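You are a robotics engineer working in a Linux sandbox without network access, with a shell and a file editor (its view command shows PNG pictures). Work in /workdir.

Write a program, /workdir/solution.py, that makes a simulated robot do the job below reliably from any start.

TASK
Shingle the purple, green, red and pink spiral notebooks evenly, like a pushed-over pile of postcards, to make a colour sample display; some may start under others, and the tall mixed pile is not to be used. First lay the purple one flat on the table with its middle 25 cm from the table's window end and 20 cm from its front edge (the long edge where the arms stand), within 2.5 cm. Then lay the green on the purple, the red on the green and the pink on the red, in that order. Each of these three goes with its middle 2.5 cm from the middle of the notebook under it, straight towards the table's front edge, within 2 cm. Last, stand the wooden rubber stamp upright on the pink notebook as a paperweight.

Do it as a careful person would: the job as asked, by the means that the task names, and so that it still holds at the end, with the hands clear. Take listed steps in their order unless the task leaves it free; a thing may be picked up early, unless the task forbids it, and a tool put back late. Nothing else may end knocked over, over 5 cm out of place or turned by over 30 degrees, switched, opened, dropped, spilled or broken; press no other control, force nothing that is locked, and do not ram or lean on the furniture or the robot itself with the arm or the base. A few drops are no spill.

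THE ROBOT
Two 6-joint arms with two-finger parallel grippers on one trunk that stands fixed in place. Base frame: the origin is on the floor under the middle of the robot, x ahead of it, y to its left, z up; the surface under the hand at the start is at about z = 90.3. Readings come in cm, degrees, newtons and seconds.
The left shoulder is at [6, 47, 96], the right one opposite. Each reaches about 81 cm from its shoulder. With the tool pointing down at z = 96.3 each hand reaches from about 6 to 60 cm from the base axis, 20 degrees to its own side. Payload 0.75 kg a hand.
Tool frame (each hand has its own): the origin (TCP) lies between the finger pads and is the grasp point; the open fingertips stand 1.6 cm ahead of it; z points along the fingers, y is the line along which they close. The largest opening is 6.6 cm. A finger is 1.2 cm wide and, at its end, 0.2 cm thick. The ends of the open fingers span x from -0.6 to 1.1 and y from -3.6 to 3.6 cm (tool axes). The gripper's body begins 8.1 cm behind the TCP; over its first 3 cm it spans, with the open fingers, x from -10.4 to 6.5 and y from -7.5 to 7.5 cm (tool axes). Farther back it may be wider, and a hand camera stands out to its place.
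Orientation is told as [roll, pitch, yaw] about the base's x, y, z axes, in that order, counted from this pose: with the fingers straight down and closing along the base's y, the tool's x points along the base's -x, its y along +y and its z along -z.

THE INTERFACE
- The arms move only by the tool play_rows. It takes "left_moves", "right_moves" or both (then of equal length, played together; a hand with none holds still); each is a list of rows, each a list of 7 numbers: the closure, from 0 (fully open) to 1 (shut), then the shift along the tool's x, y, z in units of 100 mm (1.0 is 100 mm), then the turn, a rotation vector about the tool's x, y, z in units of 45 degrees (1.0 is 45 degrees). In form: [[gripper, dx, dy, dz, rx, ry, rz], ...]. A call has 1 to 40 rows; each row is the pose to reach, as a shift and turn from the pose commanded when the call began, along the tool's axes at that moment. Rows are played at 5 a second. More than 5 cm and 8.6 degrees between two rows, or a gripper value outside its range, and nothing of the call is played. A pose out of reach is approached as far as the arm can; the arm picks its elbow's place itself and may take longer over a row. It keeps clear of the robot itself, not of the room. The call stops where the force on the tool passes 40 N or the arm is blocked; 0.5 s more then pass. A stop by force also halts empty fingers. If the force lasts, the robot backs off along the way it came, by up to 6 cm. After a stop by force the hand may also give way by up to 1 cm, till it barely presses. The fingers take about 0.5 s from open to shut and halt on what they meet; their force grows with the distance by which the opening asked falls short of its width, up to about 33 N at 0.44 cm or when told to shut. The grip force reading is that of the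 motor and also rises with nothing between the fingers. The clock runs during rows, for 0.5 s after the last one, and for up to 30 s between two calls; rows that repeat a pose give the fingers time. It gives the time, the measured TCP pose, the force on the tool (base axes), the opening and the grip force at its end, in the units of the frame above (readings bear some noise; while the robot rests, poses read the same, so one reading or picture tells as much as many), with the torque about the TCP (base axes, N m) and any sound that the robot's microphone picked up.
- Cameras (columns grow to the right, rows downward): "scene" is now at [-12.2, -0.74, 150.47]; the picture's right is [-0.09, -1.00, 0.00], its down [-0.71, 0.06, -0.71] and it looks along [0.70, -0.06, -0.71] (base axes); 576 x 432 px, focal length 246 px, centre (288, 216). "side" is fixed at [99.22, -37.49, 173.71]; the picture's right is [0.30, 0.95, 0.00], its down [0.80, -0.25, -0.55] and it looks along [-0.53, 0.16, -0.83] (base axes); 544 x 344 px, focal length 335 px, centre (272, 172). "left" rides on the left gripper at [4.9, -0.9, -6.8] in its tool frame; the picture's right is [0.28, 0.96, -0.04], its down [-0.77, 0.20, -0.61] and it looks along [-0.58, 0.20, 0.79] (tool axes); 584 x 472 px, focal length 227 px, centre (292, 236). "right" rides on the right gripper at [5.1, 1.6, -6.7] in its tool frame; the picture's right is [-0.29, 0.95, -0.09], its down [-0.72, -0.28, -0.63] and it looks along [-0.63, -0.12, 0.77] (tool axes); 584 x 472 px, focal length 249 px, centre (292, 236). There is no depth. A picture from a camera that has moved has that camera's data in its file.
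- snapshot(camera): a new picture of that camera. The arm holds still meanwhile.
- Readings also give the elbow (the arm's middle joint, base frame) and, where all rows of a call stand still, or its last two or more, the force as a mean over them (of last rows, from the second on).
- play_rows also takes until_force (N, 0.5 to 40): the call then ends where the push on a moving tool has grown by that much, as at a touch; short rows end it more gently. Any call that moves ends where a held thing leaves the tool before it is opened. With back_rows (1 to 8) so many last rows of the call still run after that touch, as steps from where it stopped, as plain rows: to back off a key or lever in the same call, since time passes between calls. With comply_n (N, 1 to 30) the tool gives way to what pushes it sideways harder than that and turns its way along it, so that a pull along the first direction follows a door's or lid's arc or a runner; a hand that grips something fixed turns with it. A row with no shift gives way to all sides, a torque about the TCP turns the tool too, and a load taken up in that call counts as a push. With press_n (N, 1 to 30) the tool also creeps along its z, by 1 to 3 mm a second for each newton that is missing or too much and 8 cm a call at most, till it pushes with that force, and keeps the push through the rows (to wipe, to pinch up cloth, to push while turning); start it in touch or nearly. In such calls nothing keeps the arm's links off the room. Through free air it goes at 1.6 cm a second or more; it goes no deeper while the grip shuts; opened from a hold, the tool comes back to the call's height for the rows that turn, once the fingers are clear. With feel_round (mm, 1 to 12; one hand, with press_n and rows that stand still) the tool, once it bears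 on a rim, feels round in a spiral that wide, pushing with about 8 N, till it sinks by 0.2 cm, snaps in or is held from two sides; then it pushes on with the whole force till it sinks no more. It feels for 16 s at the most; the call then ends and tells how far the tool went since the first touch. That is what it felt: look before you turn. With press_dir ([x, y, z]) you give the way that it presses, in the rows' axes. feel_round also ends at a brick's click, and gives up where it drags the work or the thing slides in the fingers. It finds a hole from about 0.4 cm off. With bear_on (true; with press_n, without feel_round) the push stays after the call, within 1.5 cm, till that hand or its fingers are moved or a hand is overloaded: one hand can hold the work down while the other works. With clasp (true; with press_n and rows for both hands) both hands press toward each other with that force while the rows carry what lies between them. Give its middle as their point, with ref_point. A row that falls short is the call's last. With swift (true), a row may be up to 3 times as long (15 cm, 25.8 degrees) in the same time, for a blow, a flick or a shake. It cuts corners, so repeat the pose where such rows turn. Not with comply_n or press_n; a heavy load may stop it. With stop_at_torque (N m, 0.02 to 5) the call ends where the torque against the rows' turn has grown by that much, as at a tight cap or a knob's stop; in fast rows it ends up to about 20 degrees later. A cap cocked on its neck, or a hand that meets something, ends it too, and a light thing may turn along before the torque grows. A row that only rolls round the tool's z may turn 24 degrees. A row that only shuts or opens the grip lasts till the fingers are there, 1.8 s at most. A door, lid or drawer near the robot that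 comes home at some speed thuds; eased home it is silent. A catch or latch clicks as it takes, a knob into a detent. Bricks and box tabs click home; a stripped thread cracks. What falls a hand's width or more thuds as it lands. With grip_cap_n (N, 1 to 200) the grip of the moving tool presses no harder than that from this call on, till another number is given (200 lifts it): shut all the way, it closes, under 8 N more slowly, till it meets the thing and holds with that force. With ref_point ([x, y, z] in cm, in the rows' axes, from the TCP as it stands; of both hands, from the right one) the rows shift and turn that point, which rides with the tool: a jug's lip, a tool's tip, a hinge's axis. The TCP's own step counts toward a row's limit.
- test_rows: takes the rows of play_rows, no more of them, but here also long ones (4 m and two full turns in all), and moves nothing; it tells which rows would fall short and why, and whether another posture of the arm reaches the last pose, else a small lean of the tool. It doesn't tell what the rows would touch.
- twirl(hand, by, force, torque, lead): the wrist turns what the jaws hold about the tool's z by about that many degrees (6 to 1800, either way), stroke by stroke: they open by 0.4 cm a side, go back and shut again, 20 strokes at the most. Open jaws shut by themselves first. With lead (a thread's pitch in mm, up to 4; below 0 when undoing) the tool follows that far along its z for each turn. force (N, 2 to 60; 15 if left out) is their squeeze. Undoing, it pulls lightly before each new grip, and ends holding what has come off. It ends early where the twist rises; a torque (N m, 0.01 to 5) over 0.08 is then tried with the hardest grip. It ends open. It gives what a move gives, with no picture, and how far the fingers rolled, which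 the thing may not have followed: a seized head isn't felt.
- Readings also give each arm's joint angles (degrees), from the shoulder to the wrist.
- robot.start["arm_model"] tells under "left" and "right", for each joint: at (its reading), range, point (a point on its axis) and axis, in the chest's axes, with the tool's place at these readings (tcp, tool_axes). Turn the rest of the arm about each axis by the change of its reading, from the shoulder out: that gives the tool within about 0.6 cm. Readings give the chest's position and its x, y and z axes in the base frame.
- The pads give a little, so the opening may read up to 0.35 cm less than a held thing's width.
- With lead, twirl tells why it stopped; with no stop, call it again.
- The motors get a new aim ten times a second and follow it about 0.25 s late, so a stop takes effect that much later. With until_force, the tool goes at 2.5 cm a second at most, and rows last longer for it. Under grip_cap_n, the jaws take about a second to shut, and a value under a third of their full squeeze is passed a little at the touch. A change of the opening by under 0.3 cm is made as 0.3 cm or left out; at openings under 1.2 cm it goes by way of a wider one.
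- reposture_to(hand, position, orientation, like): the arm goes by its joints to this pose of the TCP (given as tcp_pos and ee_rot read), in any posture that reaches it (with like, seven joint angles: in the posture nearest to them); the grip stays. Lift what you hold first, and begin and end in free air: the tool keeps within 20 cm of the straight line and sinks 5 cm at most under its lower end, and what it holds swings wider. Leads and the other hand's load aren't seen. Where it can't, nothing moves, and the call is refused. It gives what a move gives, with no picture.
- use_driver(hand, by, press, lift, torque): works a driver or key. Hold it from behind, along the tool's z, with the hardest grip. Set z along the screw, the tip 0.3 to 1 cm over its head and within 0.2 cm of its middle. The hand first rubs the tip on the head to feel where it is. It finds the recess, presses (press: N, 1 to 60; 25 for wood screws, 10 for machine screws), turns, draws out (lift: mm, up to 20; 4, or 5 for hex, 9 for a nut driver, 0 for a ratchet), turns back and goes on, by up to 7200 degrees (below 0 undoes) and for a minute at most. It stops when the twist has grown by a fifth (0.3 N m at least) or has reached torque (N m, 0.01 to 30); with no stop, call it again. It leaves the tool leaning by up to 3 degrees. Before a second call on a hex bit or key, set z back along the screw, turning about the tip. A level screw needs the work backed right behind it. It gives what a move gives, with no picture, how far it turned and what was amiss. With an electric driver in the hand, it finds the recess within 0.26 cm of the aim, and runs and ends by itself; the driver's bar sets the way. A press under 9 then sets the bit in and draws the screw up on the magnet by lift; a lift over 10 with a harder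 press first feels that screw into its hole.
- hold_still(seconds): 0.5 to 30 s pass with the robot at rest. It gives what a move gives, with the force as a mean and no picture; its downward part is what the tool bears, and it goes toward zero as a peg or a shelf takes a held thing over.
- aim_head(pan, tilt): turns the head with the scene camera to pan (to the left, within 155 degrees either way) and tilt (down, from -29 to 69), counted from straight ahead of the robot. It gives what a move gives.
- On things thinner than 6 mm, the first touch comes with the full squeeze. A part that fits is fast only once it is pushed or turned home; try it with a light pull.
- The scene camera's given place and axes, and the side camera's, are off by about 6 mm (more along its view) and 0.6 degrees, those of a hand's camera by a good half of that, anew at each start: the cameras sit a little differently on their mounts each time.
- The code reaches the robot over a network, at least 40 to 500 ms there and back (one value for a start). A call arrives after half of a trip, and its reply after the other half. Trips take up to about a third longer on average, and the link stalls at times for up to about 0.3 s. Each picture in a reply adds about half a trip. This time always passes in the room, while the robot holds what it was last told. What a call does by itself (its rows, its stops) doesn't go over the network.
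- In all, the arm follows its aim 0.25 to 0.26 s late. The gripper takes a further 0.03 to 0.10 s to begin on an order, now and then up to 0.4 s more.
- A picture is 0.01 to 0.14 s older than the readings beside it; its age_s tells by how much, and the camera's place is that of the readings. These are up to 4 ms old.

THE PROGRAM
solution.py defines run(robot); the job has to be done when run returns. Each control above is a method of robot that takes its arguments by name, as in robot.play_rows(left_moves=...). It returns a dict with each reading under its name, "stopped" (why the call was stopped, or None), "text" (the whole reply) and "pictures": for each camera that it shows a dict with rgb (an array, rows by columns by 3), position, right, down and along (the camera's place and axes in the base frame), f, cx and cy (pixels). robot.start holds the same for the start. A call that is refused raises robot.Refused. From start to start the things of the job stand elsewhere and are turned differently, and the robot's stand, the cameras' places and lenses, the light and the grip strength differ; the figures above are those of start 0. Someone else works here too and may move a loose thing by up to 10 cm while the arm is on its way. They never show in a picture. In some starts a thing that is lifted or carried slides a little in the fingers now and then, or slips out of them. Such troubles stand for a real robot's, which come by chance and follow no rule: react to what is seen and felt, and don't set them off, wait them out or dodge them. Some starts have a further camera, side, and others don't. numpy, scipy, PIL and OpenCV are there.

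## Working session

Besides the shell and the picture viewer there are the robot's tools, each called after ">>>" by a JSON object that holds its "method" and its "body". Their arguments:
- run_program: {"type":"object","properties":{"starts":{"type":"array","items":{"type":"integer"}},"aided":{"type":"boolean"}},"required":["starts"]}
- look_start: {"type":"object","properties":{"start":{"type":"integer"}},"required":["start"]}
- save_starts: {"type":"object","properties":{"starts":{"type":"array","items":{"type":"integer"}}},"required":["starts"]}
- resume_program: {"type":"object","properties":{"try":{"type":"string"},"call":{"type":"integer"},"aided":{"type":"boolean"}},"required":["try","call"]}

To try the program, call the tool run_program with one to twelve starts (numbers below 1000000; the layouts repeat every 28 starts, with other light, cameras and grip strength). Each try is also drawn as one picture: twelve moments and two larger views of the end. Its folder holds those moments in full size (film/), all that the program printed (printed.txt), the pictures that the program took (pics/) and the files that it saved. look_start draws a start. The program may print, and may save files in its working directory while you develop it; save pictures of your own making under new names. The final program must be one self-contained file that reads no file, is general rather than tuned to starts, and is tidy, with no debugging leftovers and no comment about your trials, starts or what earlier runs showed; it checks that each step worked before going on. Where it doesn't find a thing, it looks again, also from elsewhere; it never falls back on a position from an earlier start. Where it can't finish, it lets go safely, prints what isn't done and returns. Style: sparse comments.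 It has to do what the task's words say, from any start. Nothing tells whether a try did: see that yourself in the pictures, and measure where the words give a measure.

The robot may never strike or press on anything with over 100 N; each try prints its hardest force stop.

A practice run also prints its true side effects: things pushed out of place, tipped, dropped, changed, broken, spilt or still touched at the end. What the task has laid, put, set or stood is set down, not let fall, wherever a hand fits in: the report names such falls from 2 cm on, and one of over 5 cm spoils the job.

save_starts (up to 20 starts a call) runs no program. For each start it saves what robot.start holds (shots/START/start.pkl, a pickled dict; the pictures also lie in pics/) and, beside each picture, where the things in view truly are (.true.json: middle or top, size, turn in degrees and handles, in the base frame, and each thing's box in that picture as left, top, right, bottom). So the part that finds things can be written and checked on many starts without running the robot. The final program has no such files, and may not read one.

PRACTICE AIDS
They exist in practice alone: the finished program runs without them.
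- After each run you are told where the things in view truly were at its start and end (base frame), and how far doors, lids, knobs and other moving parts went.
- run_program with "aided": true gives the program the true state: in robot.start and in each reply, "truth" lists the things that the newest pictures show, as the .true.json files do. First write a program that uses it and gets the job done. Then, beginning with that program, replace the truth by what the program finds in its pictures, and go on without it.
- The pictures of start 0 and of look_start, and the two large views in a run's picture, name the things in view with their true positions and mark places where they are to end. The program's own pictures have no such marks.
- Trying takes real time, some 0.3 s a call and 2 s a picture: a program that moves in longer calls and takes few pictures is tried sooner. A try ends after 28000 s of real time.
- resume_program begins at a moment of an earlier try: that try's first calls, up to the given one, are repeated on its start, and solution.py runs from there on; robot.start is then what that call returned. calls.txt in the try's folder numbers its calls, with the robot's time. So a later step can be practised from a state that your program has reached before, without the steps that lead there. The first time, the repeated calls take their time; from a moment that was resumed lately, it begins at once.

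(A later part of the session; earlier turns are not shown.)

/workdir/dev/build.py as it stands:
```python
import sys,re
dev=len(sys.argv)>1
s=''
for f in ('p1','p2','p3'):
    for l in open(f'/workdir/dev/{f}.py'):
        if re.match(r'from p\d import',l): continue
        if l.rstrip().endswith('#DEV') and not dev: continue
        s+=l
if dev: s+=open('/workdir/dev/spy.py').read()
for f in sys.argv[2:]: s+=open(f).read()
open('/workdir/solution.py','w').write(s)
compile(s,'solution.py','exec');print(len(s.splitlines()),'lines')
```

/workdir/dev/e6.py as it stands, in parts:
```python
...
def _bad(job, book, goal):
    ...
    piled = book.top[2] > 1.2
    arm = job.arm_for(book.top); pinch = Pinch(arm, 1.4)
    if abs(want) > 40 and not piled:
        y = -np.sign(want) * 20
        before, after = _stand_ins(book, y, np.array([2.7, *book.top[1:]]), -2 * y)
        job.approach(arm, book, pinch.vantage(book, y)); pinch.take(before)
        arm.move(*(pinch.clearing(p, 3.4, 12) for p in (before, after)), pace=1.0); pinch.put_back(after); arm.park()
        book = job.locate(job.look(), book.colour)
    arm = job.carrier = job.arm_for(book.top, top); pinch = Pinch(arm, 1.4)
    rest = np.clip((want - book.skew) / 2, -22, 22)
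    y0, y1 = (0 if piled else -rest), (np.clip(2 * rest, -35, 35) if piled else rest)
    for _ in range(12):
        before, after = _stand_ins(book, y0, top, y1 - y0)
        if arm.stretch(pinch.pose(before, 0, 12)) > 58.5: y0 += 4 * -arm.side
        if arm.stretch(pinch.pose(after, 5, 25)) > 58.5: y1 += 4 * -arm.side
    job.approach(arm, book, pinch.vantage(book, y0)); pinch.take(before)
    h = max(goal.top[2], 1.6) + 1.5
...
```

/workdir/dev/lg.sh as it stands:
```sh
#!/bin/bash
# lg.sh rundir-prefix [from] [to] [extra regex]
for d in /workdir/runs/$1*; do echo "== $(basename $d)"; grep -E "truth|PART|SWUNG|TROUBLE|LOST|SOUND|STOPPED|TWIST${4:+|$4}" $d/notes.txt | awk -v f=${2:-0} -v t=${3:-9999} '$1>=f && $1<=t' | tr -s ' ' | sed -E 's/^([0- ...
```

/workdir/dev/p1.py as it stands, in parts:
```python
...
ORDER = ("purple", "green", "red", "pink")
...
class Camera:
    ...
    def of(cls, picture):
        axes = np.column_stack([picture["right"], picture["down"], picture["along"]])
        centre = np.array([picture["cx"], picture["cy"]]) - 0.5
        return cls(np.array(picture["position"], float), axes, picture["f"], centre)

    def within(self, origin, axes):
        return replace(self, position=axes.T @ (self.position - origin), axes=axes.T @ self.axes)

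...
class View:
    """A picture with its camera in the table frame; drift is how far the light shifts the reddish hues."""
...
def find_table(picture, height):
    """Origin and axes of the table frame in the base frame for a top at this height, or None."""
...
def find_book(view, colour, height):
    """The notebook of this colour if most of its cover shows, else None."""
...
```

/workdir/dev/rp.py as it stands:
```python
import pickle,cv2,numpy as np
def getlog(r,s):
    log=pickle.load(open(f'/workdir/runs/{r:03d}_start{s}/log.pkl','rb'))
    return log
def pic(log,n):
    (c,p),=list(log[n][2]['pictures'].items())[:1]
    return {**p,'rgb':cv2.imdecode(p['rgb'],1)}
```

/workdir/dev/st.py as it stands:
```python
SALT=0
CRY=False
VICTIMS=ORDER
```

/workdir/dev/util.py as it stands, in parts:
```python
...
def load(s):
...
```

```bash
cd /workdir/dev; cat fin.py | head -30; ls ../runs | awk -F_ '{print $1}' | uniq -c | awk '$1>=6{printf "%s(%s) ",$2,$1}'
```

```text
# true end state of aided runs, in the true table frame
import sys,glob,re
from p2 import *
from rp import *
np.set_printoptions(precision=1,suppress=True,linewidth=220)
A=[]
for d in sorted(sum([glob.glob(f'/workdir/runs/{int(r):03d}_*') for r in sys.argv[1:]],[])):
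    r,s=map(int,re.findall(r'\d+',d));log=getlog(r,s)
    tr=log[0][2]['truth'];tab=[t for t in tr if 'table' in t['name']][0];zt=tab['top'][2]
    top=sorted([t for t in tr if t['name']=='spiral notebook' and zt+.7<t['centre'][2]<zt+2],key=lambda t:t['centre'][1])
    v=np.array(top[1]['centre'])-top[0]['centre'];v[2]=0;v/=norm(v);u=np.array([v[1],-v[0],0]);O=np.array(tab['top'])-28*u+25*v;R=np.column_stack([u,v,Z]);yaw=np.degrees(np.arctan2(u[1],u[0]))
    T=[(t['name'][0],R.T@(t['centre']-O),wrap(t['yaw']-yaw+90,180),t['tilt']) for t in log[-1][2]['truth'] if t['name'] in('spiral notebook','rubber stamp') and (R.T@(t['centre']-O))[1]>-62]
    T.sort(key=lambda t:t[1][2]);prev=np.array([22.5,-25,0]);out=[]
    for t in T[:4]:
        e=t[1]-prev+[2.5,0,0];prev=t[1];out.append('(%.1f %.1f y%.0f t%d)'%(*e[:2],t[2],t[3]));A.append([*e[:2],t[2]])
    print(r,s,*out,'stamp',T[-1][1]-prev,T[-1][3])
print(np.mean(A,0).round(2).tolist(),np.std(A,0).round(2).tolist())
009(6) 013(6) 014(6) 023(6) 025(7) 027(10) 
```

```bash
cd /workdir/dev; python3 fin.py 23 24 2>&1 | cut -c1-150 | tail -12; sed -i 's/arm = job.carrier = job.arm_for(book.top, top); pinch/arm = job.carrier = job.arm_behind(book, book.squared_at(top)); pinch/' e6.py; printf 'SALT=0\nCRY=True\nVICTIMS=ORDER\n' > st.py; python3 build.py dev st.py e6.py
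```

```text
23 201 (-0.3 -0.4 y3 t0) (0.1 -0.3 y3 t0) (-0.0 -0.3 y3 t0) (0.2 0.3 y5 t0) stamp [ 1.8 -0.6  4.4] 0
23 202 (-0.2 -0.3 y1 t0) (0.1 -0.3 y2 t0) (-0.3 -0.1 y1 t0) (-0.0 0.1 y2 t0) stamp [ 2.6 -0.1  4.4] 0
23 203 (-0.4 -0.5 y-2 t0) (0.0 -0.0 y2 t0) (-0.0 0.2 y-1 t0) (-0.0 0.4 y-1 t0) stamp [ 2.5 -0.4  4.3] 0
23 204 (-0.2 0.2 y0 t0) (0.5 0.0 y0 t0) (0.3 -0.2 y0 t0) (-0.3 0.2 y0 t0) stamp [ 2.  -0.3  4.4] 0
23 205 (0.2 -0.7 y3 t0) (0.5 -0.3 y2 t0) (0.1 -0.2 y4 t0) (-0.1 0.3 y2 t0) stamp [ 1.9 -0.7  4.4] 0
23 206 (-0.3 -0.3 y2 t0) (0.1 -0.1 y1 t0) (0.2 -0.4 y1 t0) (0.1 0.1 y2 t0) stamp [1.6 0.  4.3] 0
[0.01, -0.1, 1.55] [0.24, 0.28, 1.56]
1391 lines
```

>>> {"method": "run_program", "body": {"starts": [523,524,504], "aided": true}}

```text
start 523: the program ran to its end; ended at 1306 s after 919 calls; force stops 4, the hardest at 40 N; side effects: none; picture: runs/035_start523/film.png
truly, at the start (base frame, cm): spiral notebook middle [36.6, -25.4, 90.8], turned -94.0 degrees; packing table window end top [53.6, -13.5, 89.7], turned -94.0 degrees; spiral notebook middle [38.1, -25.5, 90.0], turned -94.0 degrees; spiral notebook middle [38.7, 1.5, 90.8], turned -94.0 degrees; spiral notebook middle [40.3, 1.7, 90.0], turned -94.0 degrees; rubber stamp middle [66.2, -37.1, 93.6], turned 8.0 degrees; notebook cover middle [38.8, 1.7, 91.2], turned to -0.0 degrees (shut 0.0, open 185.0); notebook cover middle [40.3, 1.6, 90.4], turned to -0.0 degrees (shut 0.0, open 185.0); notebook cover middle [36.7, -25.2, 91.2], turned to -0.0 degrees (shut 0.0, open 185.0); notebook cover middle [38.2, -25.4, 90.4], turned to -0.0 degrees (shut 0.0, open 185.0); tape reel middle [38.7, -59.0, 97.0], turned to 0.1 degrees (shut 0.0, open 360.0); wire nippers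 middle [57.8, -47.1, 90.2], turned -122.0 degrees; nipper handle middle [54.6, -49.7, 90.2], turned to -0.0 degrees (shut 0.0, open 16.0); tape dispenser middle [36.7, -58.8, 94.3], turned -95.0 degrees; notebook cover middle [59.5, -63.5, 94.4], turned to -0.0 degrees (shut 0.0, open 185.0); spiral notebook middle [59.5, -63.3, 94.0], turned -88.0 degrees
truly, at the end (base frame, cm): spiral notebook middle [52.3, -12.7, 90.0], turned -94.0 degrees; packing table window end top [53.6, -13.5, 89.7], turned -94.0 degrees; spiral notebook middle [59.3, -13.2, 90.8], turned -84.0 degrees; spiral notebook middle [50.6, -11.0, 91.3], turned -98.0 degrees; spiral notebook middle [25.9, -39.6, 90.0], turned -141.0 degrees; rubber stamp middle [66.2, -37.1, 93.6], turned 8.0 degrees; tape end middle [33.4, -58.5, 100.2], its own corners [[29.1, -57.0, 98.5], [28.9, -59.3, 98.5], [37.6, -60.1, 102.2], [37.8, -57.7, 102.2]], 100% lying open; notebook cover middle [25.7, -39.7, 90.4], turned to -0.0 degrees (shut 0.0, open 185.0); tape reel middle [38.7, -59.0, 97.0], turned to 0.1 degrees (shut 0.0, open 360.0); tape dispenser middle [36.7, -58.8, 94.3], turned -95.0 degrees; nipper handle middle [54.6, -49.7, 90.2], turned to -0.0 degrees (shut 0.0, open 16.0); wire nippers middle [57.8, -47.1, 90.2], turned -122.0 degrees; notebook cover middle [59.5, -63.5, 94.4], turned to -0.0 degrees (shut 0.0, open 185.0); spiral notebook middle [59.5, -63.3, 94.0], turned -88.0 degrees; notebook cover middle [59.3, -63.9, 93.6], turned to -0.0 degrees (shut 0.0, open 185.0); spiral notebook middle [59.3, -64.1, 93.2], turned -88.0 degrees
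truly, parts that move: notebook cover turns from 0 (shut) to 185 (open) degrees: -0 at the start, -0 to -0 on the way, -0 at the end; notebook cover turns from 0 (shut) to 185 (open) degrees: -0 at the start, -0 to -0 on the way, -0 at the end; notebook cover turns from 0 (shut) to 185 (open) degrees: -0 at the start, -0 to -0 on the way, -0 at the end; notebook cover turns from 0 (shut) to 185 (open) degrees: -0 at the start, -0 to -0 on the way, -0 at the end; tape reel turns from 0 (shut) to 360 (open) degrees: 0.1 at the start, 0.1 to 0.1 on the way, 0.1 at the end; nipper handle turns from 0 (shut) to 16 (open) degrees: -0 at the start, -0 to -0 on the way, -0 at the end; notebook cover turns from 0 (shut) to 185 (open) degrees: -0 at the start, -0 to -0 on the way, -0 at the end; notebook cover turns from 0 (shut) to 185 (open) degrees: -0 at the start, -0 to -0 on the way, -0 at the end
Setback: practice
Setback: the right arm stopped: out of reach
Setback: practice
Setback: the right arm stopped: stopped in row 1 (right hand): the force on the tool passed its limit at 40 N (the readings are from after the stop); the commanded pose is now the measured one
Setback: the right arm stopped: stopped in row 1 (right hand): the force on the tool passed its limit at 40 N (the readings are from after the stop); the commanded pose is now the measured one
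Setback: the right arm stopped: stopped in row 1 (right hand): the force on the tool passed its limit at 40 N (the readings are from after the stop); the commanded pose is now the measured one
Setback: the right arm stopped: stopped in row 1 (right hand): the force on the tool passed its limit at 40 N (the readings are from after the stop); the commanded pose is now the measured one
Setback: the purple notebook is not to be seen
Setback: the purple notebook is not to be seen
Setback: the purple notebook is not to be seen
Setback: the purple notebook is not to be seen
Setback: the purple notebook is not to be seen
Setback: the purple notebook is not to be seen
Not done: laying the purple notebook, laying the green notebook, laying the red notebook, laying the pink notebook, standing the stamp on top.

start 524: the program ran to its end; ended at 1513 s after 998 calls; force stops 0; side effects: none; picture: runs/035_start524/film.png
truly, at the start (base frame, cm): spiral notebook middle [39.2, -16.2, 90.2], turned -97.0 degrees; packing table window end top [56.7, -5.0, 89.1], turned -97.0 degrees; spiral notebook middle [40.7, -16.4, 89.4], turned -97.0 degrees; spiral notebook middle [42.5, 10.6, 90.2], turned -97.0 degrees; spiral notebook middle [44.0, 10.8, 89.4], turned -97.0 degrees; rubber stamp middle [60.8, -12.8, 93.0], turned -157.0 degrees; notebook cover middle [39.3, -16.0, 90.6], turned to -0.0 degrees (shut 0.0, open 185.0); notebook cover middle [40.7, -16.2, 89.8], turned to -0.0 degrees (shut 0.0, open 185.0); notebook cover middle [42.5, 10.8, 90.6], turned to -0.0 degrees (shut 0.0, open 185.0); notebook cover middle [44.0, 10.6, 89.8], turned to -0.0 degrees (shut 0.0, open 185.0); tape reel middle [39.9, -49.8, 96.4], turned to 0.1 degrees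 (shut 0.0, open 360.0); tape dispenser middle [37.9, -49.5, 93.7], turned -97.0 degrees; nipper handle middle [62.0, -43.8, 89.6], turned to -0.0 degrees (shut 0.0, open 16.0); wire nippers middle [66.0, -42.5, 89.6], turned -142.0 degrees; spiral notebook middle [60.4, -55.0, 93.4], turned -91.0 degrees; notebook cover middle [60.4, -55.2, 93.8], turned to -0.0 degrees (shut 0.0, open 185.0)
truly, at the end (base frame, cm): spiral notebook middle [48.8, -4.9, 89.4], turned -94.0 degrees; packing table window end top [56.7, -5.0, 89.1], turned -97.0 degrees; spiral notebook middle [60.1, 3.9, 89.4], turned -145.0 degrees; spiral notebook middle [29.6, -13.0, 90.2], turned -102.0 degrees; spiral notebook middle [31.0, -13.0, 89.4], turned -102.0 degrees; rubber stamp middle [60.8, -12.8, 93.0], turned -157.0 degrees; tape end middle [34.5, -49.1, 99.6], its own corners [[30.3, -47.4, 97.9], [30.0, -49.8, 97.9], [38.6, -50.8, 101.6], [38.9, -48.5, 101.6]], 100% lying open; tape reel middle [39.9, -49.8, 96.4], turned to 0.1 degrees (shut 0.0, open 360.0); tape dispenser middle [37.9, -49.5, 93.7], turned -97.0 degrees; wrapping film sheet middle [33.8, -73.1, 89.1], its own corners [[23.9, -54.5, 89.1], [18.4, -87.4, 89.1], [43.6, -91.7, 89.1], [49.2, -58.7, 89.1]], 100% lying open; wrapping film sheet middle [33.8, -73.2, 89.1], its own corners [[23.8, -54.7, 89.1], [18.6, -87.7, 89.1], [43.9, -91.7, 89.1], [49.1, -58.7, 89.1]], 100% lying open; wrapping film sheet middle [33.9, -73.4, 89.1], its own corners [[23.8, -55.0, 89.1], [18.7, -88.0, 89.1], [44.1, -91.9, 89.1], [49.1, -58.9, 89.1]], 100% lying open; notebook cover middle [29.7, -12.8, 90.6], turned to -0.0 degrees (shut 0.0, open 185.0); notebook cover middle [31.0, -13.2, 89.8], turned to -0.0 degrees (shut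 0.0, open 185.0); notebook cover middle [57.8, -61.5, 94.6], turned to -0.0 degrees (shut 0.0, open 185.0); notebook cover middle [60.4, -55.2, 93.8], turned to -0.0 degrees (shut 0.0, open 185.0)
truly, parts that move: notebook cover turns from 0 (shut) to 185 (open) degrees: -0 at the start, -0 to -0 on the way, -0 at the end; notebook cover turns from 0 (shut) to 185 (open) degrees: -0 at the start, -0 to -0 on the way, -0 at the end; notebook cover turns from 0 (shut) to 185 (open) degrees: -0 at the start, -0 to -0 on the way, -0 at the end; notebook cover turns from 0 (shut) to 185 (open) degrees: -0 at the start, -0 to -0 on the way, -0 at the end; tape reel turns from 0 (shut) to 360 (open) degrees: 0.1 at the start, 0.1 to 0.1 on the way, 0.1 at the end; nipper handle turns from 0 (shut) to 16 (open) degrees: -0 at the start, -0 to -0 on the way, -0 at the end; notebook cover turns from 0 (shut) to 185 (open) degrees: -0 at the start, -0 to -0 on the way, -0 at the end; notebook cover turns from 0 (shut) to 185 (open) degrees: -0 at the start, -0 to -0 on the way, -0 at the end
Not done: laying the green notebook, laying the red notebook, laying the pink notebook, standing the stamp on top.

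start 504: the program ran to its end; ended at 398 s after 261 calls; force stops 0; side effects: notebook green tipped; notebook green on the floor; notebook green was dropped, not set down; picture: runs/035_start504/film.png
truly, at the start (base frame, cm): spiral notebook middle [39.7, -28.6, 91.5], turned -91.0 degrees; packing table window end top [55.8, -15.6, 90.3], turned -91.0 degrees; spiral notebook middle [41.2, -28.7, 90.7], turned -91.0 degrees; spiral notebook middle [40.0, -1.6, 91.5], turned -91.0 degrees; spiral notebook middle [41.5, -1.3, 90.7], turned -91.0 degrees; rubber stamp middle [63.3, -20.6, 94.2], turned -87.0 degrees; notebook cover middle [39.7, -28.5, 91.9], turned to -0.0 degrees (shut 0.0, open 185.0); notebook cover middle [40.0, -1.5, 91.9], turned to -0.0 degrees (shut 0.0, open 185.0); notebook cover middle [41.2, -28.5, 91.1], turned to -0.0 degrees (shut 0.0, open 185.0); notebook cover middle [41.5, -1.5, 91.1], turned to -0.0 degrees (shut 0.0, open 185.0); tape end middle [38.7, -61.9, 100.9], its own corners [[34.3, -60.6, 99.2], [34.3, -63.0, 99.2], [43.0, -63.1, 102.9], [43.0, -60.7, 102.9]], 100% lying open; tape reel middle [44.0, -62.0, 97.7], turned to 0.1 degrees (shut 0.0, open 360.0); tape dispenser middle [42.0, -61.9, 94.9], turned -91.0 degrees; wire nippers middle [61.8, -48.1, 90.8], turned -94.0 degrees; nipper handle middle [60.2, -51.9, 90.8], turned to -0.0 degrees (shut 0.0, open 16.0)
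truly, at the end (base frame, cm): spiral notebook middle [48.9, -16.2, 90.7], turned -88.0 degrees; packing table window end top [55.8, -15.6, 90.3], turned -91.0 degrees; spiral notebook middle [21.0, -35.9, 0.8], turned 116.0 degrees; spiral notebook middle [40.0, -1.6, 91.5], turned -91.0 degrees; spiral notebook middle [41.5, -1.3, 90.7], turned -91.0 degrees; rubber stamp middle [63.3, -20.6, 94.2], turned -87.0 degrees; tape end middle [38.7, -61.9, 100.9], its own corners [[34.3, -60.6, 99.2], [34.3, -63.0, 99.2], [43.0, -63.1, 102.9], [43.0, -60.7, 102.9]], 100% lying open; tape reel middle [44.0, -62.0, 97.7], turned to 0.1 degrees (shut 0.0, open 360.0); tape dispenser middle [42.0, -61.9, 94.9], turned -91.0 degrees; wire nippers middle [61.8, -48.1, 90.8], turned -94.0 degrees; notebook cover middle [48.9, -16.0, 91.1], turned to -0.0 degrees (shut 0.0, open 185.0); nipper handle middle [60.2, -51.9, 90.8], turned to -0.0 degrees (shut 0.0, open 16.0)
truly, parts that move: notebook cover turns from 0 (shut) to 185 (open) degrees: -0 at the start, -0 to -0 on the way, -0 at the end; notebook cover turns from 0 (shut) to 185 (open) degrees: -0 at the start, -0 to -0 on the way, -0 at the end; notebook cover turns from 0 (shut) to 185 (open) degrees: -0 at the start, -0 to -0 on the way, -0 at the end; notebook cover turns from 0 (shut) to 185 (open) degrees: -0 at the start, -0 to -0 on the way, -0 at the end; tape reel turns from 0 (shut) to 360 (open) degrees: 0.1 at the start, 0.1 to 0.1 on the way, 0.1 at the end; nipper handle turns from 0 (shut) to 16 (open) degrees: -0 at the start, -0 to -0 on the way, -0 at the end; notebook cover turns from 0 (shut) to 185 (open) degrees: -0 at the start, -0 to -0 on the way, -0 at the end; notebook cover turns from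 0 (shut) to 185 (open) degrees: -0 at the start, -0 to -0 on the way, -0 at the end
Setback: the right arm stopped: out of reach
Setback: the green notebook is not to be seen
Setback: the green notebook is not to be seen
Setback: the green notebook is not to be seen
Setback: the green notebook is not to be seen
Setback: the green notebook is not to be seen
Setback: the green notebook is not to be seen
Setback: the green notebook is not to be seen
Setback: the green notebook is not to be seen
Setback: the green notebook is not to be seen
Setback: the green notebook is not to be seen
Setback: the green notebook is not to be seen
Setback: the green notebook is not to be seen
Not done: laying the green notebook, laying the red notebook, laying the pink notebook, standing the stamp on top.
```

```bash
cd /workdir/dev; ./lg.sh 035_start504 100 200 'slide' | tr '|' '\n' | cut -c1-150 | head -14;  ./lg.sh 035_start524 100 9999 'slide' | tr '|' '\n' | cut -c1-150 | head -70
```

```text
== 035_start504
103 s[2.5 -46.2 0.4] y-0
103 slide purple [19.7 -32.5 0.8] [-15.1 -0.0 0.]
117 s[2.6 -33.6 0.4] y-34
126 SWUNGr  0.7
132 s[2.8 -33.4 0.4] y1
142 s[3.4 -25.7 5.] y-0 t9
155 s[21.1 -25.7 0.4] y3
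163 TROUBLE the right arm stopped: out of reach
165 SOUND ['heard: thud, thud, thud']
166 s[-6.6 -45.7 -89.5] y27 t180
166 SEARCH LOST green notebook
167 SEARCH LOST green notebook
170 SEARCH LOST green notebook
== 035_start524
104 s[11.4 -27. 0.3] y34
104 slide purple [13.4 -27.2 0.8] [-8.8 0.0 0.]
114 s[2.5 -27.5 0.3] y34
121 SWUNGr  0.7
126 s[2.9 -27.4 0.3] y2
140 s[3.4 -24.8 5.9] y1 t11
154 s[20.3 -24.9 0.3] y1
154 slide green [7. -39.3 0.8] [-2.4 -0.0 0.]
165 s[2.4 -39.7 0.3] y-1
182 s[2.6 -40. 0.3] y-43
200 TWIST vandal green [22.1 -20.0 1.6] -51.1
202 s[23.4 -19.8 1.1] y-53
202 PARTT [5.9 4.5 0.]
237 s[26.7 -20. 0.3] y6 s[29.2 -14.7 1.] y-46 t5
237 PARTF [-8.4 -0.9 -0.]
237 slide purple [22.6 -22.1 1.6] [-8.4 -0.9 -0.]
243 track LOST purple [26.5 -20.1 1.2] 6.6
247 s[18.9 -21.9 0.3] y-11 s[24.3 -17.2 1.] y-84 t5
247 slide purple [19.1 -22. 0.8] [0.8 -3. 0.]
262 s[20.1 -24.4 0.3] y-9 s[25.3 -19.4 1.] y-81 t5
262 PARTT [6.8 1.3 0.]
296 s[28.9 -17.7 0.3] y-51
296 PARTF [1.9 1.5 0.]
296 slide green [29.5 -17.1 1.6] [1.9 1.5 0.]
305 PARTT [1.9 1.5 0.]
331 PARTF [1.9 1.5 0.]
331 slide green [29.3 -16.9 1.6] [1.9 1.5 0.]
341 s[28.7 -17.5 0.3] y-51
341 PARTT [1.9 1.5 0.]
366 PARTF [1.9 1.5 0.]
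366 slide green [29.0 -16.6 1.6] [1.9 1.5 0.]
375 PARTT [1.9 1.5 0.]
401 PARTF [1.9 1.5 0.]
401 slide green [28.8 -16.4 1.6] [1.9 1.5 0.]
411 s[30.2 -15.7 0.3] y-48
411 slide red [14.2 -11.3 1.6] [-2.5 -1.3 0.]
422 s[9.5 -11.8 1.1] y0 s[11.1 -11.4 0.3] y0
422 slide red [11.7 -11.8 1.6] [-1.3 -1.0 0.]
433 s[8.5 -13.3 1.1] y-1 s[10. -12.9 0.3] y0
433 slide red [10.6 -13.3 1.6] [-1.5 -0.6 0.]
444 s[7.4 -14.4 1.1] y-1 s[8.8 -14.2 0.3] y-1
444 slide red [9.5 -14.4 1.6] [-0.6 -2.4 0.]
455 s[20. -25.1 0.3] y-4 s[6.6 -17.1 1.1] y0 s[7.9 -16.8 0.3] y1
455 slide red [8.7 -17.0 1.6] [-0.5 -2.5 0.]
465 s[20.1 -25.9 0.3] y3 s[5.7 -19.8 1.1] y1 s[7.1 -19.6 0.3] y1
465 slide red [7.9 -19.8 1.6] [-0.5 -2.6 0.]
475 s[5. -22.8 1.1] y-1 s[6.4 -22.7 0.3] y0
475 slide red [7.1 -22.8 1.6] [-0.5 -2.5 0.]
482 r[33. -32.2 3.9] y-60
486 s[4.2 -25.6 1.1] y-1 s[5.6 -25.4 0.3] y0
486 slide red [6.4 -25.7 1.6] [-0.4 -2.5 0.]
496 s[3.5 -28.4 1.1] y-2 s[4.9 -28.2 0.3] y-1
496 slide red [5.6 -28.4 1.6] [-0.3 -2.4 0.]
507 s[2.8 -31. 1.1] y-3 s[4.2 -30.8 0.3] y-2
507 slide red [5.0 -31.0 1.6] [-0.2 -2.4 0.]
517 s[2.4 -33.7 1.1] y-4 s[3.7 -33.5 0.3] y-4
517 slide red [4.5 -33.7 1.6] [0.0 -2.2 0.]
529 s[2.1 -36.3 1.1] y-5 s[3.5 -36.1 0.3] y-5
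529 slide green [32.5 -15.9 0.8] [-5.4 3.4 0.]
539 slide green [32.4 -15.9 0.8] [-3.8 3.4 0.]
549 slide green [32.4 -15.9 0.8] [-5.3 3.4 0.]
559 slide green [32.5 -15.9 0.8] [-3.9 3.4 0.]
569 slide green [32.4 -15.9 0.8] [-3.8 3.4 0.]
579 slide green [32.4 -15.8 0.8] [-5.3 3.3 0.]
590 slide green [32.5 -15.9 0.8] [-5.4 3.4 0.]
600 slide green [32.5 -15.9 0.8] [-5.4 3.4 0.]
610 slide green [32.5 -15.9 0.8] [-3.9 3.4 0.]
620 slide green [32.4 -15.9 0.8] [-3.8 3.4 0.]
631 slide green [32.5 -15.9 0.8] [-5.4 3.4 0.]
```

```bash
cd /workdir/dev; cat > t42.py <<'E'
import glob,pickle,numpy as np,re
out=[]
for f in sorted(glob.glob('/workdir/runs/0*/log.pkl')):
    r,s=map(int,re.findall(r'\d+',f))
    if r<12: continue
    log=pickle.load(open(f,'rb'))
    e=np.array([[o.get(n+'_joint angles',[0,0,0,90])[3] for n in('left','right')] for _,_,o in log])
    out.append((r,s,int(e.min()),int(e.max()),int(e.max(1).argmax())))
print(' '.join('%d/%d:%d-%d'%o[:4] for o in out))
E
python3 t42.py; grep -E "^(15[5-9]|16[0-6]) " ../runs/035_start504/notes.txt | cut -c1-170; python3 - <<'E'
import pickle
log=pickle.load(open('/workdir/runs/035_start504/log.pkl','rb'))
print(log[163][2]['text'][:500]); print(log[163][2]['right_joint angles'],log[162][2]['right_joint angles'])
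E
```

```text
12/11:47-149 12/12:53-150 12/13:23-141 12/14:53-144 13/15:52-140 13/16:29-152 13/17:11-139 13/19:34-145 13/20:58-124 13/22:33-141 14/17:51-140 14/18:54-138 14/20:47-131 14/22:33-139 14/23:39-158 14/24:15-147 15/20:55-130 15/23:39-157 15/25:68-130 15/26:35-147 15/27:50-148 16/0:36-155 16/1:39-145 16/2:45-153 16/3:82-152 17/32:16-145 17/37:53-147 17/48:45-129 17/53:68-127 18/37:53-142 19/61:55-160 20/74:45-140 21/101:39-145 21/37:53-147 21/88:33-149 22/101:40-141 22/37:53-155 22/88:33-145 23/201:49-147 23/202:30-147 23/203:49-148 23/204:28-150 23/205:28-148 23/206:49-150 26/505:44-145 26/506:36-139 26/511:46-147 26/512:42-151 31/519:77-108 33/519:46-127 34/523:15-169 34/524:12-142 34/525:11-158 35/504:39-172 35/523:15-169 35/524:47-143
155 229s    truth s[ 21.1 -25.7   0.4] y3 t0
155 229s locate purple [ 20.63 -25.19   0.8 ] 2.06 [1. 1. 1. 1. 1. 1. 1. 1.] err [-0.48  0.49 -0.  ] -0.58
155 229s locate green [  2.54 -45.31   0.8 ] -0.78 [1. 1. 1. 1. 1. 1. 1. 1.] err [ 0.01  0.88 -0.  ] -0.41
155 229s miss purple [-0.63  0.19  0.  ] 2.06
158 235s align right green [ 0.11  0.06 -0.12 -0.09 -0.29  0.2 ] [1.   1.   1.   0.85 1.   1.   1.   1.  ] drift 0.0
158 235s   bias [ 0.04  1.24 -0.88] [-0.17  1.14  3.67] [ 98.9 -17.2   0.  145.2 -51.8  97.2  47.5]
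161 239s under right tip [ -1.67 -43.43   1.02] F [ -2.   10.5 -10.5] open 5.01
162 241s shut right tip [ -2.   -43.53   2.99] F [  3.1   1.2 -12. ] open 0.7
163 243s TROUBLE the right arm stopped: out of reach
165 249s SOUND ['heard: thud, thud, thud']
166 249s    truth s[ -6.6 -45.7 -89.5] y27 t180
166 249s locate purple [ 20.63 -25.19   0.8 ] 2.0 [1. 1. 1. 1. 1. 1. 1. 1.] err [-0.48  0.48 -0.  ] -0.63
166 249s miss purple [-0.63  0.19  0.  ] 2.0
166 249s SEARCH LOST green notebook
time_s: 243.0
left_tcp_pos: [28.28, 42.25, 111.82]
left_ee_rot: [-0.9, -9.7, 0.2]
left_wrist_force: [7.1, -3.1, 6.9]
left_ft_torque: [0.07, 0.19, 0.07]
left_opening: 6.6
left_grasp_force: 0.0
left_joint angles: [13.3, -30.0, 0.0, 107.4, -1.4, 93.0, 13.2]
left_elbow: [-3.6, 49.28, 125.0]
right_tcp_pos: [24.26, -37.23, 97.5]
right_ee_rot: [-80.2, -1.3, 93.7]
right_wrist_force: [-2.2, 11.7, -5.1]
right_ft_torque: [-0.01, -0.2, -0.36]
right_opening: 0.7
right_grasp_force: 22.6
right_joint angles: [9
[99.2, -28.3, 0.0, 172.5, -79.9, 85.2, 55.5] [89.3, 4.4, 0.0, 152.0, -66.4, 88.7, 69.2]
```

```bash
cd /workdir/dev; cat > t43.py <<'E'
import glob,json,pickle,numpy as np,re
from multiprocessing import Pool
from p3 import *
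def one(f):
    s=int(re.findall(r'\d+',f)[0]);st=pickle.load(open(f,'rb'));p=st['pictures']['scene']
    t=find_table(p,90.);o,A=t
    r=A.T@(np.array([6,-47,96])-o)
    v=View(p['rgb'],Camera.of(p).within(o,A))
    b=[(round(k.top[1]),c[:2]) for c in ORDER if (k:=find_book(v,c,1.6))]
    return s%28,s,'%d(%.0f,%.0f)'%(s,r[0],r[1])+'/'.join(c for _,c in sorted(b,reverse=True))
R=sorted(Pool(6).map(one,glob.glob('/workdir/shots/*/start.pkl')))
for l in range(28): print(*[x[2] for x in R if x[0]==l])
E
python3 t43.py
```

```text
0(-22,-58)re/pu 28(-22,-57)re/pu 40040(-21,-58)re/pu
1(-20,-63)re/pu 57(-22,-64)re/pu
2(-17,-65)re/pu 86(-15,-65)re/pu
3(-16,-58)re/pu 115(-17,-58)re/pu
4(-22,-62)re/pu 144(-22,-62)re/pu
5(-23,-61)re/pu 1013(-23,-62)re/pu 3001(-23,-60)re/pu
6(-18,-61)re/pu 2022(-17,-59)re/pu 3002(-18,-61)re/pu
7(-25,-84)re/pu 3003(-24,-83)re/pu 3031(-25,-83)re/pu
8(-17,-59)re/pu 3004(-17,-59)re/pu
9(-16,-58)re/pu 3005(-17,-60)re/pu
10(-20,-60)re/pu 3006(-20,-59)re/pu
11(-21,-61)re/pi/pu 3007(-22,-60)re/pu 700067(-21,-62)re/pu
12(-25,-63)re/pu 3008(-25,-62)re/pu
13(-16,-64)re/pu 3009(-16,-64)re/pu 50049(-16,-64)re/pu
14(-21,-63)re/pu 3010(-23,-64)re/pu
15(-21,-66)re/pu 3011(-21,-65)re/pu
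16(-22,-59)re/pu 3012(-21,-59)re/pu
17(-23,-64)re/pu 3013(-21,-65)re/pu
18(-16,-66)re/pu 3014(-16,-64)re/pu 600058(-16,-65)re/pu
19(-17,-62)re/pu 3015(-15,-62)re/pu
20(-17,-72)re/pu 3016(-17,-73)re/pu
21(-16,-67)re/pu 3017(-16,-68)re/pu
22(-18,-63)re/pu 3018(-17,-64)re/pu
23(-23,-56)re/pu 3019(-23,-56)re/pu
24(-16,-61)re/pu 3020(-16,-61)re/pu
25(-16,-74)re/pu
26(-20,-61)re/pu
27(-24,-60)re/pu
```

```bash
cd /workdir/dev; awk '($1>=529 && $1<=549)||($1>=296&&$1<=305)' ../runs/035_start524/notes.txt | grep -vE "locate|miss" | cut -c1-170;  ./lg.sh 035_start523 0 9999 'slide' | tr '|' '\n' | cut -c1-150 | grep -v SEARCH | awk '$1>200' | head -90
```

```text
296 410s    truth s[ 28.9 -17.7   0.3] y-51 t0
296 410s PART False [ 28.76 -17.95   1.2 ] -51.93 [1.97 1.54 0.  ]
296 410s slide green [ 29.52 -17.17   1.6 ] [1.97 1.54 0.  ]
300 423s pressed left tip [ 29.93 -17.54   0.76] F [ 6.4 -5.2  8.4] open 0.0
301 423s track green [ 28.84 -17.98   1.2 ] 308.78 [1.   1.   0.9  0.25 0.15 1.   1.   0.  ] err [-0.17 -0.26  0.5 ] -0.24
302 424s dragged left tip [ 31.84 -15.8    0.72] F [-18.9  11.    3.7] open 0.0
305 429s PART True [ 28.65 -17.82   1.2 ] -51.52 [1.96 1.56 0.  ]
529 745s    truth s[  2.1 -36.3   1.1] y-5 t0 s[  3.5 -36.1   0.3] y-5 t0
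529 745s slide green [ 32.5 -15.9   0.8] [-5.4  3.4  0. ]
532 750s align left green [ 0.06 -0.09  0.21 -0.02 -0.01 -0.87] [1. 1. 1. 1. 1. 1. 1. 1.] drift 0.0
532 750s   bias [ 0.4  -2.89 -1.14] [ 5.67 -1.85 -4.91] [36.4 12.6  0.  97.7  8.4 17.  -2.6]
534 755s pressed left tip [ 32.88 -16.22   0.91] F [ 3.9 -3.8  8.3] open 0.0
535 755s track green [ 30.57 -15.83   0.8 ] 311.43 [1.   1.   0.85 0.15 0.   1.   1.   0.  ] err [ 0.39 -0.16  0.1 ] -0.59
536 757s dragged left tip [ 27.71 -13.23   0.94] F [13.2 -8.9  7.6] open 0.0
539 762s slide green [ 32.48 -15.91   0.8 ] [-3.88  3.41  0.  ]
542 767s align left green [-0.02 -0.01 -0.01  0.06 -0.03 -0.32] [1. 1. 1. 1. 1. 1. 1. 1.] drift 0.0
542 767s   bias [ 0.41 -2.9  -1.13] [ 5.7  -1.88 -5.1 ] [36.5 12.4  0.  98.2  6.4 16.8 -0.4]
544 772s pressed left tip [ 32.94 -16.31   0.9 ] F [ 6.1 -4.6  8.1] open 0.0
545 772s track green [ 30.6  -15.79   0.8 ] 311.32 [1.   1.   0.85 0.2  0.   1.   1.   0.  ] err [ 0.42 -0.13  0.1 ] -0.7
546 773s dragged left tip [ 29.24 -13.33   0.93] F [14.2 -8.4  7.7] open 0.0
549 778s slide green [ 32.48 -15.91   0.8 ] [-5.38  3.41  0.  ]
== 035_start523
235 s[22.6 -20. 0.3] y5 s[24.9 -12.4 0.9] y75 t4
235 PARTF [0.6 -6.4 -0.]
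235 slide purple [18.1 -21.5 1.6] [0.6 -6.4 -0.]
247 s[22.5 -25.4 0.3] y16 s[24. -16.6 0.8] y70 t4
247 PARTT [2.0 6.6 0.]
285 s[24.8 -13. 0.3] y74
285 PARTF [0.6 -2.4 -0.]
285 slide purple [18.2 -27.5 1.6] [0.6 -2.4 -0.]
295 s[22.9 -28. 0.3] y16
295 slide purple [24.5 -27.7 0.8] [-19.9 -0.0 0.]
305 s[3.2 -28. 0.3] y15
314 SWUNGr  0.6
320 s[2.9 -28.1 0.3] y-1
331 s[4. -25.7 4.8] y-1 t10
345 s[20.5 -25.7 0.3] y3
345 slide red [14.0 -11.1 1.6] [-2.1 -1.9 0.]
355 s[11. -12.5 1.1] y-1 s[13.3 -11.2 0.3] y-1
355 slide red [12.9 -12.3 1.6] [-1.7 -1.5 0.]
365 s[9.3 -14.2 1.1] y-2
365 slide red [17.6 -10.0 0.8] [-3.7 -2.9 0.]
375 s[5.8 -17.2 1.1] y-2 s[9.8 -14.3 0.3] y-1
375 slide red [14.1 -13. 0.8] [-3.2 -18.1 0.]
386 s[21.3 -28. 0.3] y23 s[1.6 -32.3 1.1] y-23 s[6.3 -30.9 0.3] y-21
386 slide red [10.7 -30.9 0.8] [0.8 -9.6 0.]
397 s[2.3 -39.4 1.1] y-35 s[7.2 -39.1 0.3] y-33
397 slide red [11.7 -40.0 0.8] [0.0 -3.2 0.]
408 s[2.6 -40.9 1.1] y-42 s[7.4 -41.2 0.3] y-40
408 slide red [10.5 -44.3 0.8] [-0.1 -2.0 0.]
420 s[2.6 -41.6 1.1] y-46 s[7.5 -42.2 0.3] y-44
420 slide red [9.8 -46.0 0.8] [-0.2 -1.3 0.]
426 r[42.4 -47.5 3.9] y-78
430 s[2.7 -42.2 1.1] y-50 s[7.4 -43.2 0.3] y-48
430 slide red [11.4 -45.0 0.8] [-0.1 -1.3 0.]
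441 s[2.6 -42.4 1.1] y-52 s[7.3 -43.6 0.3] y-51
441 slide purple [22.9 -27.8 0.8] [-18.3 0.0 0.]
455 s[3.2 -28.1 0.3] y23
462 SWUNGr  0.7
478 s[3.6 -25.4 5.] y-1 t11
491 PARTT [0.4 1.4 0.]
514 PARTF [0.4 1.4 0.]
514 slide green [24.6 -9.6 1.6] [0.4 1.4 0.]
523 s[25.2 -12. 0.3] y74
523 slide green [26.7 -12.1 0.8] [-22.6 -0.0 0.]
534 s[2.7 -12. 0.3] y74
543 SWUNGl  0.7
550 s[3.2 -12.5 0.3] y29
562 SWUNGl  0.6
568 s[3. -12.8 0.3] y-3
581 s[3.9 -25. 4.7] y-1 t10
587 TROUBLE practice
590 s[2.7 -12.4 0.3] y-4
602 s[20.7 -25.4 0.3] y2 s[4.3 -25.2 4.3] y-1 t10
615 s[18.5 -25.3 1.1] y2
624 SWUNGr  0.6
628 TROUBLE the right arm stopped: out of reach
631 s[2.7 -42. 1.1] y-9
645 TWIST vandal red [19.3 -29.4 2.4] 26.7
647 s[20.5 -29. 1.9] y30 t14
647 PARTT [3.6 -7.6 -0.]
686 s[22.3 -34.6 0.7] y23 t4
686 PARTF [1.1 -2.7 -0.]
686 slide red [21.8 -35.7 1.6] [1.1 -2.7 -0.]
696 s[22.6 -36.3 0.3] y21
696 slide pink [9.2 -43.4 0.8] [-4.6 -9.3 0.]
706 s[2.4 -53.2 0.3] y-47
706 slide red [24.3 -35.9 0.8] [-0.2 -0.5 0.]
717 s[22.2 -36.8 0.3] y20
717 slide red [23.9 -36.4 0.8] [-19.3 -0.7 0.]
728 s[2.7 -37.5 0.3] y20
737 SWUNGr  0.6
743 s[2.9 -37.7 0.3] y-1
754 s[3.1 -25.1 6.2] y0 t10
759 TROUBLE practice
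762 s[2.5 -37.4 0.3] y2
772 s[3.3 -25.8 5.6] y0 t9
785 s[26.4 -25.4 1.1] y15 s[16.5 -25.6 1.4] y2 t9
785 PARTT [5.7 1.6 -0.]
799 STOPPED stopped in row 1 (right hand): the force on the tool passed its limit at 40 N (the readings are from after the stop); 
799 TROUBLE the right arm stopped: stopped in row 1 (right hand): the force on the tool passed its limit at 40 N (the readings are
802 s[24.3 -24.7 0.3] y0 s[30.2 -24.9 1.1] y12 s[20.4 -24.6 1.5] y0 t9
802 PARTF [1.4 0.2 -0.]
802 slide green [34.4 -30. 1.6] [1.4 0.2 -0.]
814 PARTT [1.4 0.2 -0.]
825 STOPPED stopped in row 1 (right hand): the force on the tool passed its limit at 40 N (the readings are from after the stop); 
825 TROUBLE the right arm stopped: stopped in row 1 (right hand): the force on the tool passed its limit at 40 N (the readings are
828 s[25.1 -24.6 0.3] y0 s[31.4 -24.7 1.1] y11 s[21.9 -23.9 1.5] y-1 t8
828 PARTF [1.4 0.2 -0.]
828 slide green [35.9 -28.7 1.6] [1.4 0.2 -0.]
837 PARTT [1.4 0.3 -0.]
```

```bash
cd /workdir/dev; awk '($1>=772 && $1<=802)' ../runs/035_start523/notes.txt | cut -c1-170; python3 - <<'E'
import pickle
log=pickle.load(open('/workdir/runs/035_start523/log.pkl','rb'))
for i in range(770,786):
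    o=log[i][2]; print(i,log[i][0],o['time_s'] if 'time_s' in o else '',o.get('right_wrist_force'),o.get('right_opening'),[t['centre'] for t in o.get('truth') or [] if t['name']=='spiral notebook' and -20<t['centre'][1]])
E
```

```text
772 1091s    truth s[  3.3 -25.8   5.6] y0 t9
772 1091s unmoved green [ 18.2  -25.17   1.6 ] 1.93 [1. 1. 1. 1.] err [-0.3   0.17  0.1 ] -0.53
772 1091s held red [  3.45 -25.65   6.01] 0.13 [1.  1.  0.9 1.  1.  1.  0.9 1. ] err [0.16 0.18 0.01] -0.33
772 1091s resid right [ 0.04 -0.2   0.  ] -0.07
780 1099s down right tip [ 11.24 -24.91   6.93] F [2.4 1.7 4. ] open 0.69
785 1110s    truth s[ 26.4 -25.4   1.1] y15 t0 s[ 16.5 -25.6   1.4] y2 t9
785 1110s strip purple 0.0 6.43
785 1110s locate green [ 26.12 -25.22   1.6 ] 196.16 [0.   0.6  1.   0.75] err [-0.31  0.2   0.1 ] 0.7
785 1110s PART True [ 26.56 -25.27   1.2 ] 15.95 [ 5.77  1.65 -0.  ]
799 1125s STOPPED stopped in row 1 (right hand): the force on the tool passed its limit at 40 N (the readings are from after the stop); the commanded pose is now the meas
799 1125s TROUBLE the right arm stopped: stopped in row 1 (right hand): the force on the tool passed its limit at 40 N (the readings are from after the stop); the command
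802 1129s    truth s[ 24.3 -24.7   0.3] y0 t0 s[ 30.2 -24.9   1.1] y12 t0 s[ 20.4 -24.6   1.5] y0 t9
802 1129s locate green [ 32.29 -26.7    1.6 ] 100.76 [0.95 0.65 0.   0.45 0.   0.   0.   0.  ] err [ 2.09 -1.78  0.1 ] 88.3
802 1129s PART False [ 32.79 -26.74   1.2 ] -79.06 [ 1.47  0.28 -0.  ]
802 1129s slide green [ 34.48 -30.     1.6 ] [ 1.47  0.28 -0.  ]
770 play_rows 1088.7 [-0.8, 5.7, -10.9] 0.69 [[46.4, -13.3, 90.0], [44.1, -13.1, 90.8]]
771 play_rows 1091.1 [1.5, -12.9, 2.1] 0.69 [[46.4, -13.3, 90.0], [44.1, -13.1, 90.8], [28.9, -12.4, 95.3]]
772 snapshot  None None [[46.4, -13.3, 90.0], [44.1, -13.1, 90.8], [28.9, -12.4, 95.3]]
773 play_rows 1092.2 [-0.7, 5.1, -9.4] 0.69 [[46.4, -13.3, 90.0], [44.1, -13.1, 90.8], [31.5, -12.7, 94.5]]
774 play_rows 1093.7 [-1.8, -2.5, -9.0] 0.69 [[46.4, -13.3, 90.0], [52.0, -13.8, 90.8], [34.4, -12.7, 95.3]]
775 play_rows 1094.7 [-1.4, -0.8, -9.1] 0.69 [[46.4, -13.3, 90.0], [52.0, -13.8, 90.8], [36.6, -12.8, 95.3]]
776 play_rows 1095.8 [-1.4, -0.2, -9.9] 0.69 [[46.4, -13.3, 90.0], [52.0, -13.8, 90.8], [39.0, -13.0, 95.5]]
777 play_rows 1096.8 [-1.6, -0.8, -9.3] 0.69 [[46.4, -13.3, 90.0], [52.0, -13.8, 90.8], [41.3, -13.0, 95.6]]
778 play_rows 1097.8 [1.1, 9.9, 1.8] 0.69 [[46.4, -13.3, 90.0], [52.0, -13.8, 90.8], [41.4, -12.7, 95.6]]
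779 play_rows 1098.6 [-1.0, 4.1, 5.3] 0.69 [[46.4, -13.3, 90.0], [52.0, -13.8, 90.8], [41.4, -12.8, 95.1]]
780 play_rows 1099.3 [2.4, 1.7, 4.0] 0.69 [[46.4, -13.3, 90.0], [52.0, -13.8, 90.8], [41.4, -12.8, 94.4]]
781 play_rows 1102.9 [-9.3, -12.4, 2.9] 6.55 [[46.4, -13.3, 90.0], [52.0, -13.8, 90.8], [42.1, -13.2, 91.2]]
782 play_rows 1104.9 [9.9, 12.9, 0.0] 6.5 [[46.4, -13.3, 90.0], [52.0, -13.8, 90.8], [42.1, -13.2, 91.1]]
783 play_rows 1105.9 [1.1, -1.4, -10.3] 6.57 [[46.4, -13.3, 90.0], [52.0, -13.8, 90.8], [42.1, -13.2, 91.1]]
784 play_rows 1109.5 [2.1, -0.1, -9.2] 6.57 [[46.4, -13.3, 90.0], [52.0, -13.8, 90.8], [42.1, -13.2, 91.1]]
785 snapshot  None None [[46.4, -13.3, 90.0], [52.0, -13.8, 90.8], [42.1, -13.2, 91.1]]
```

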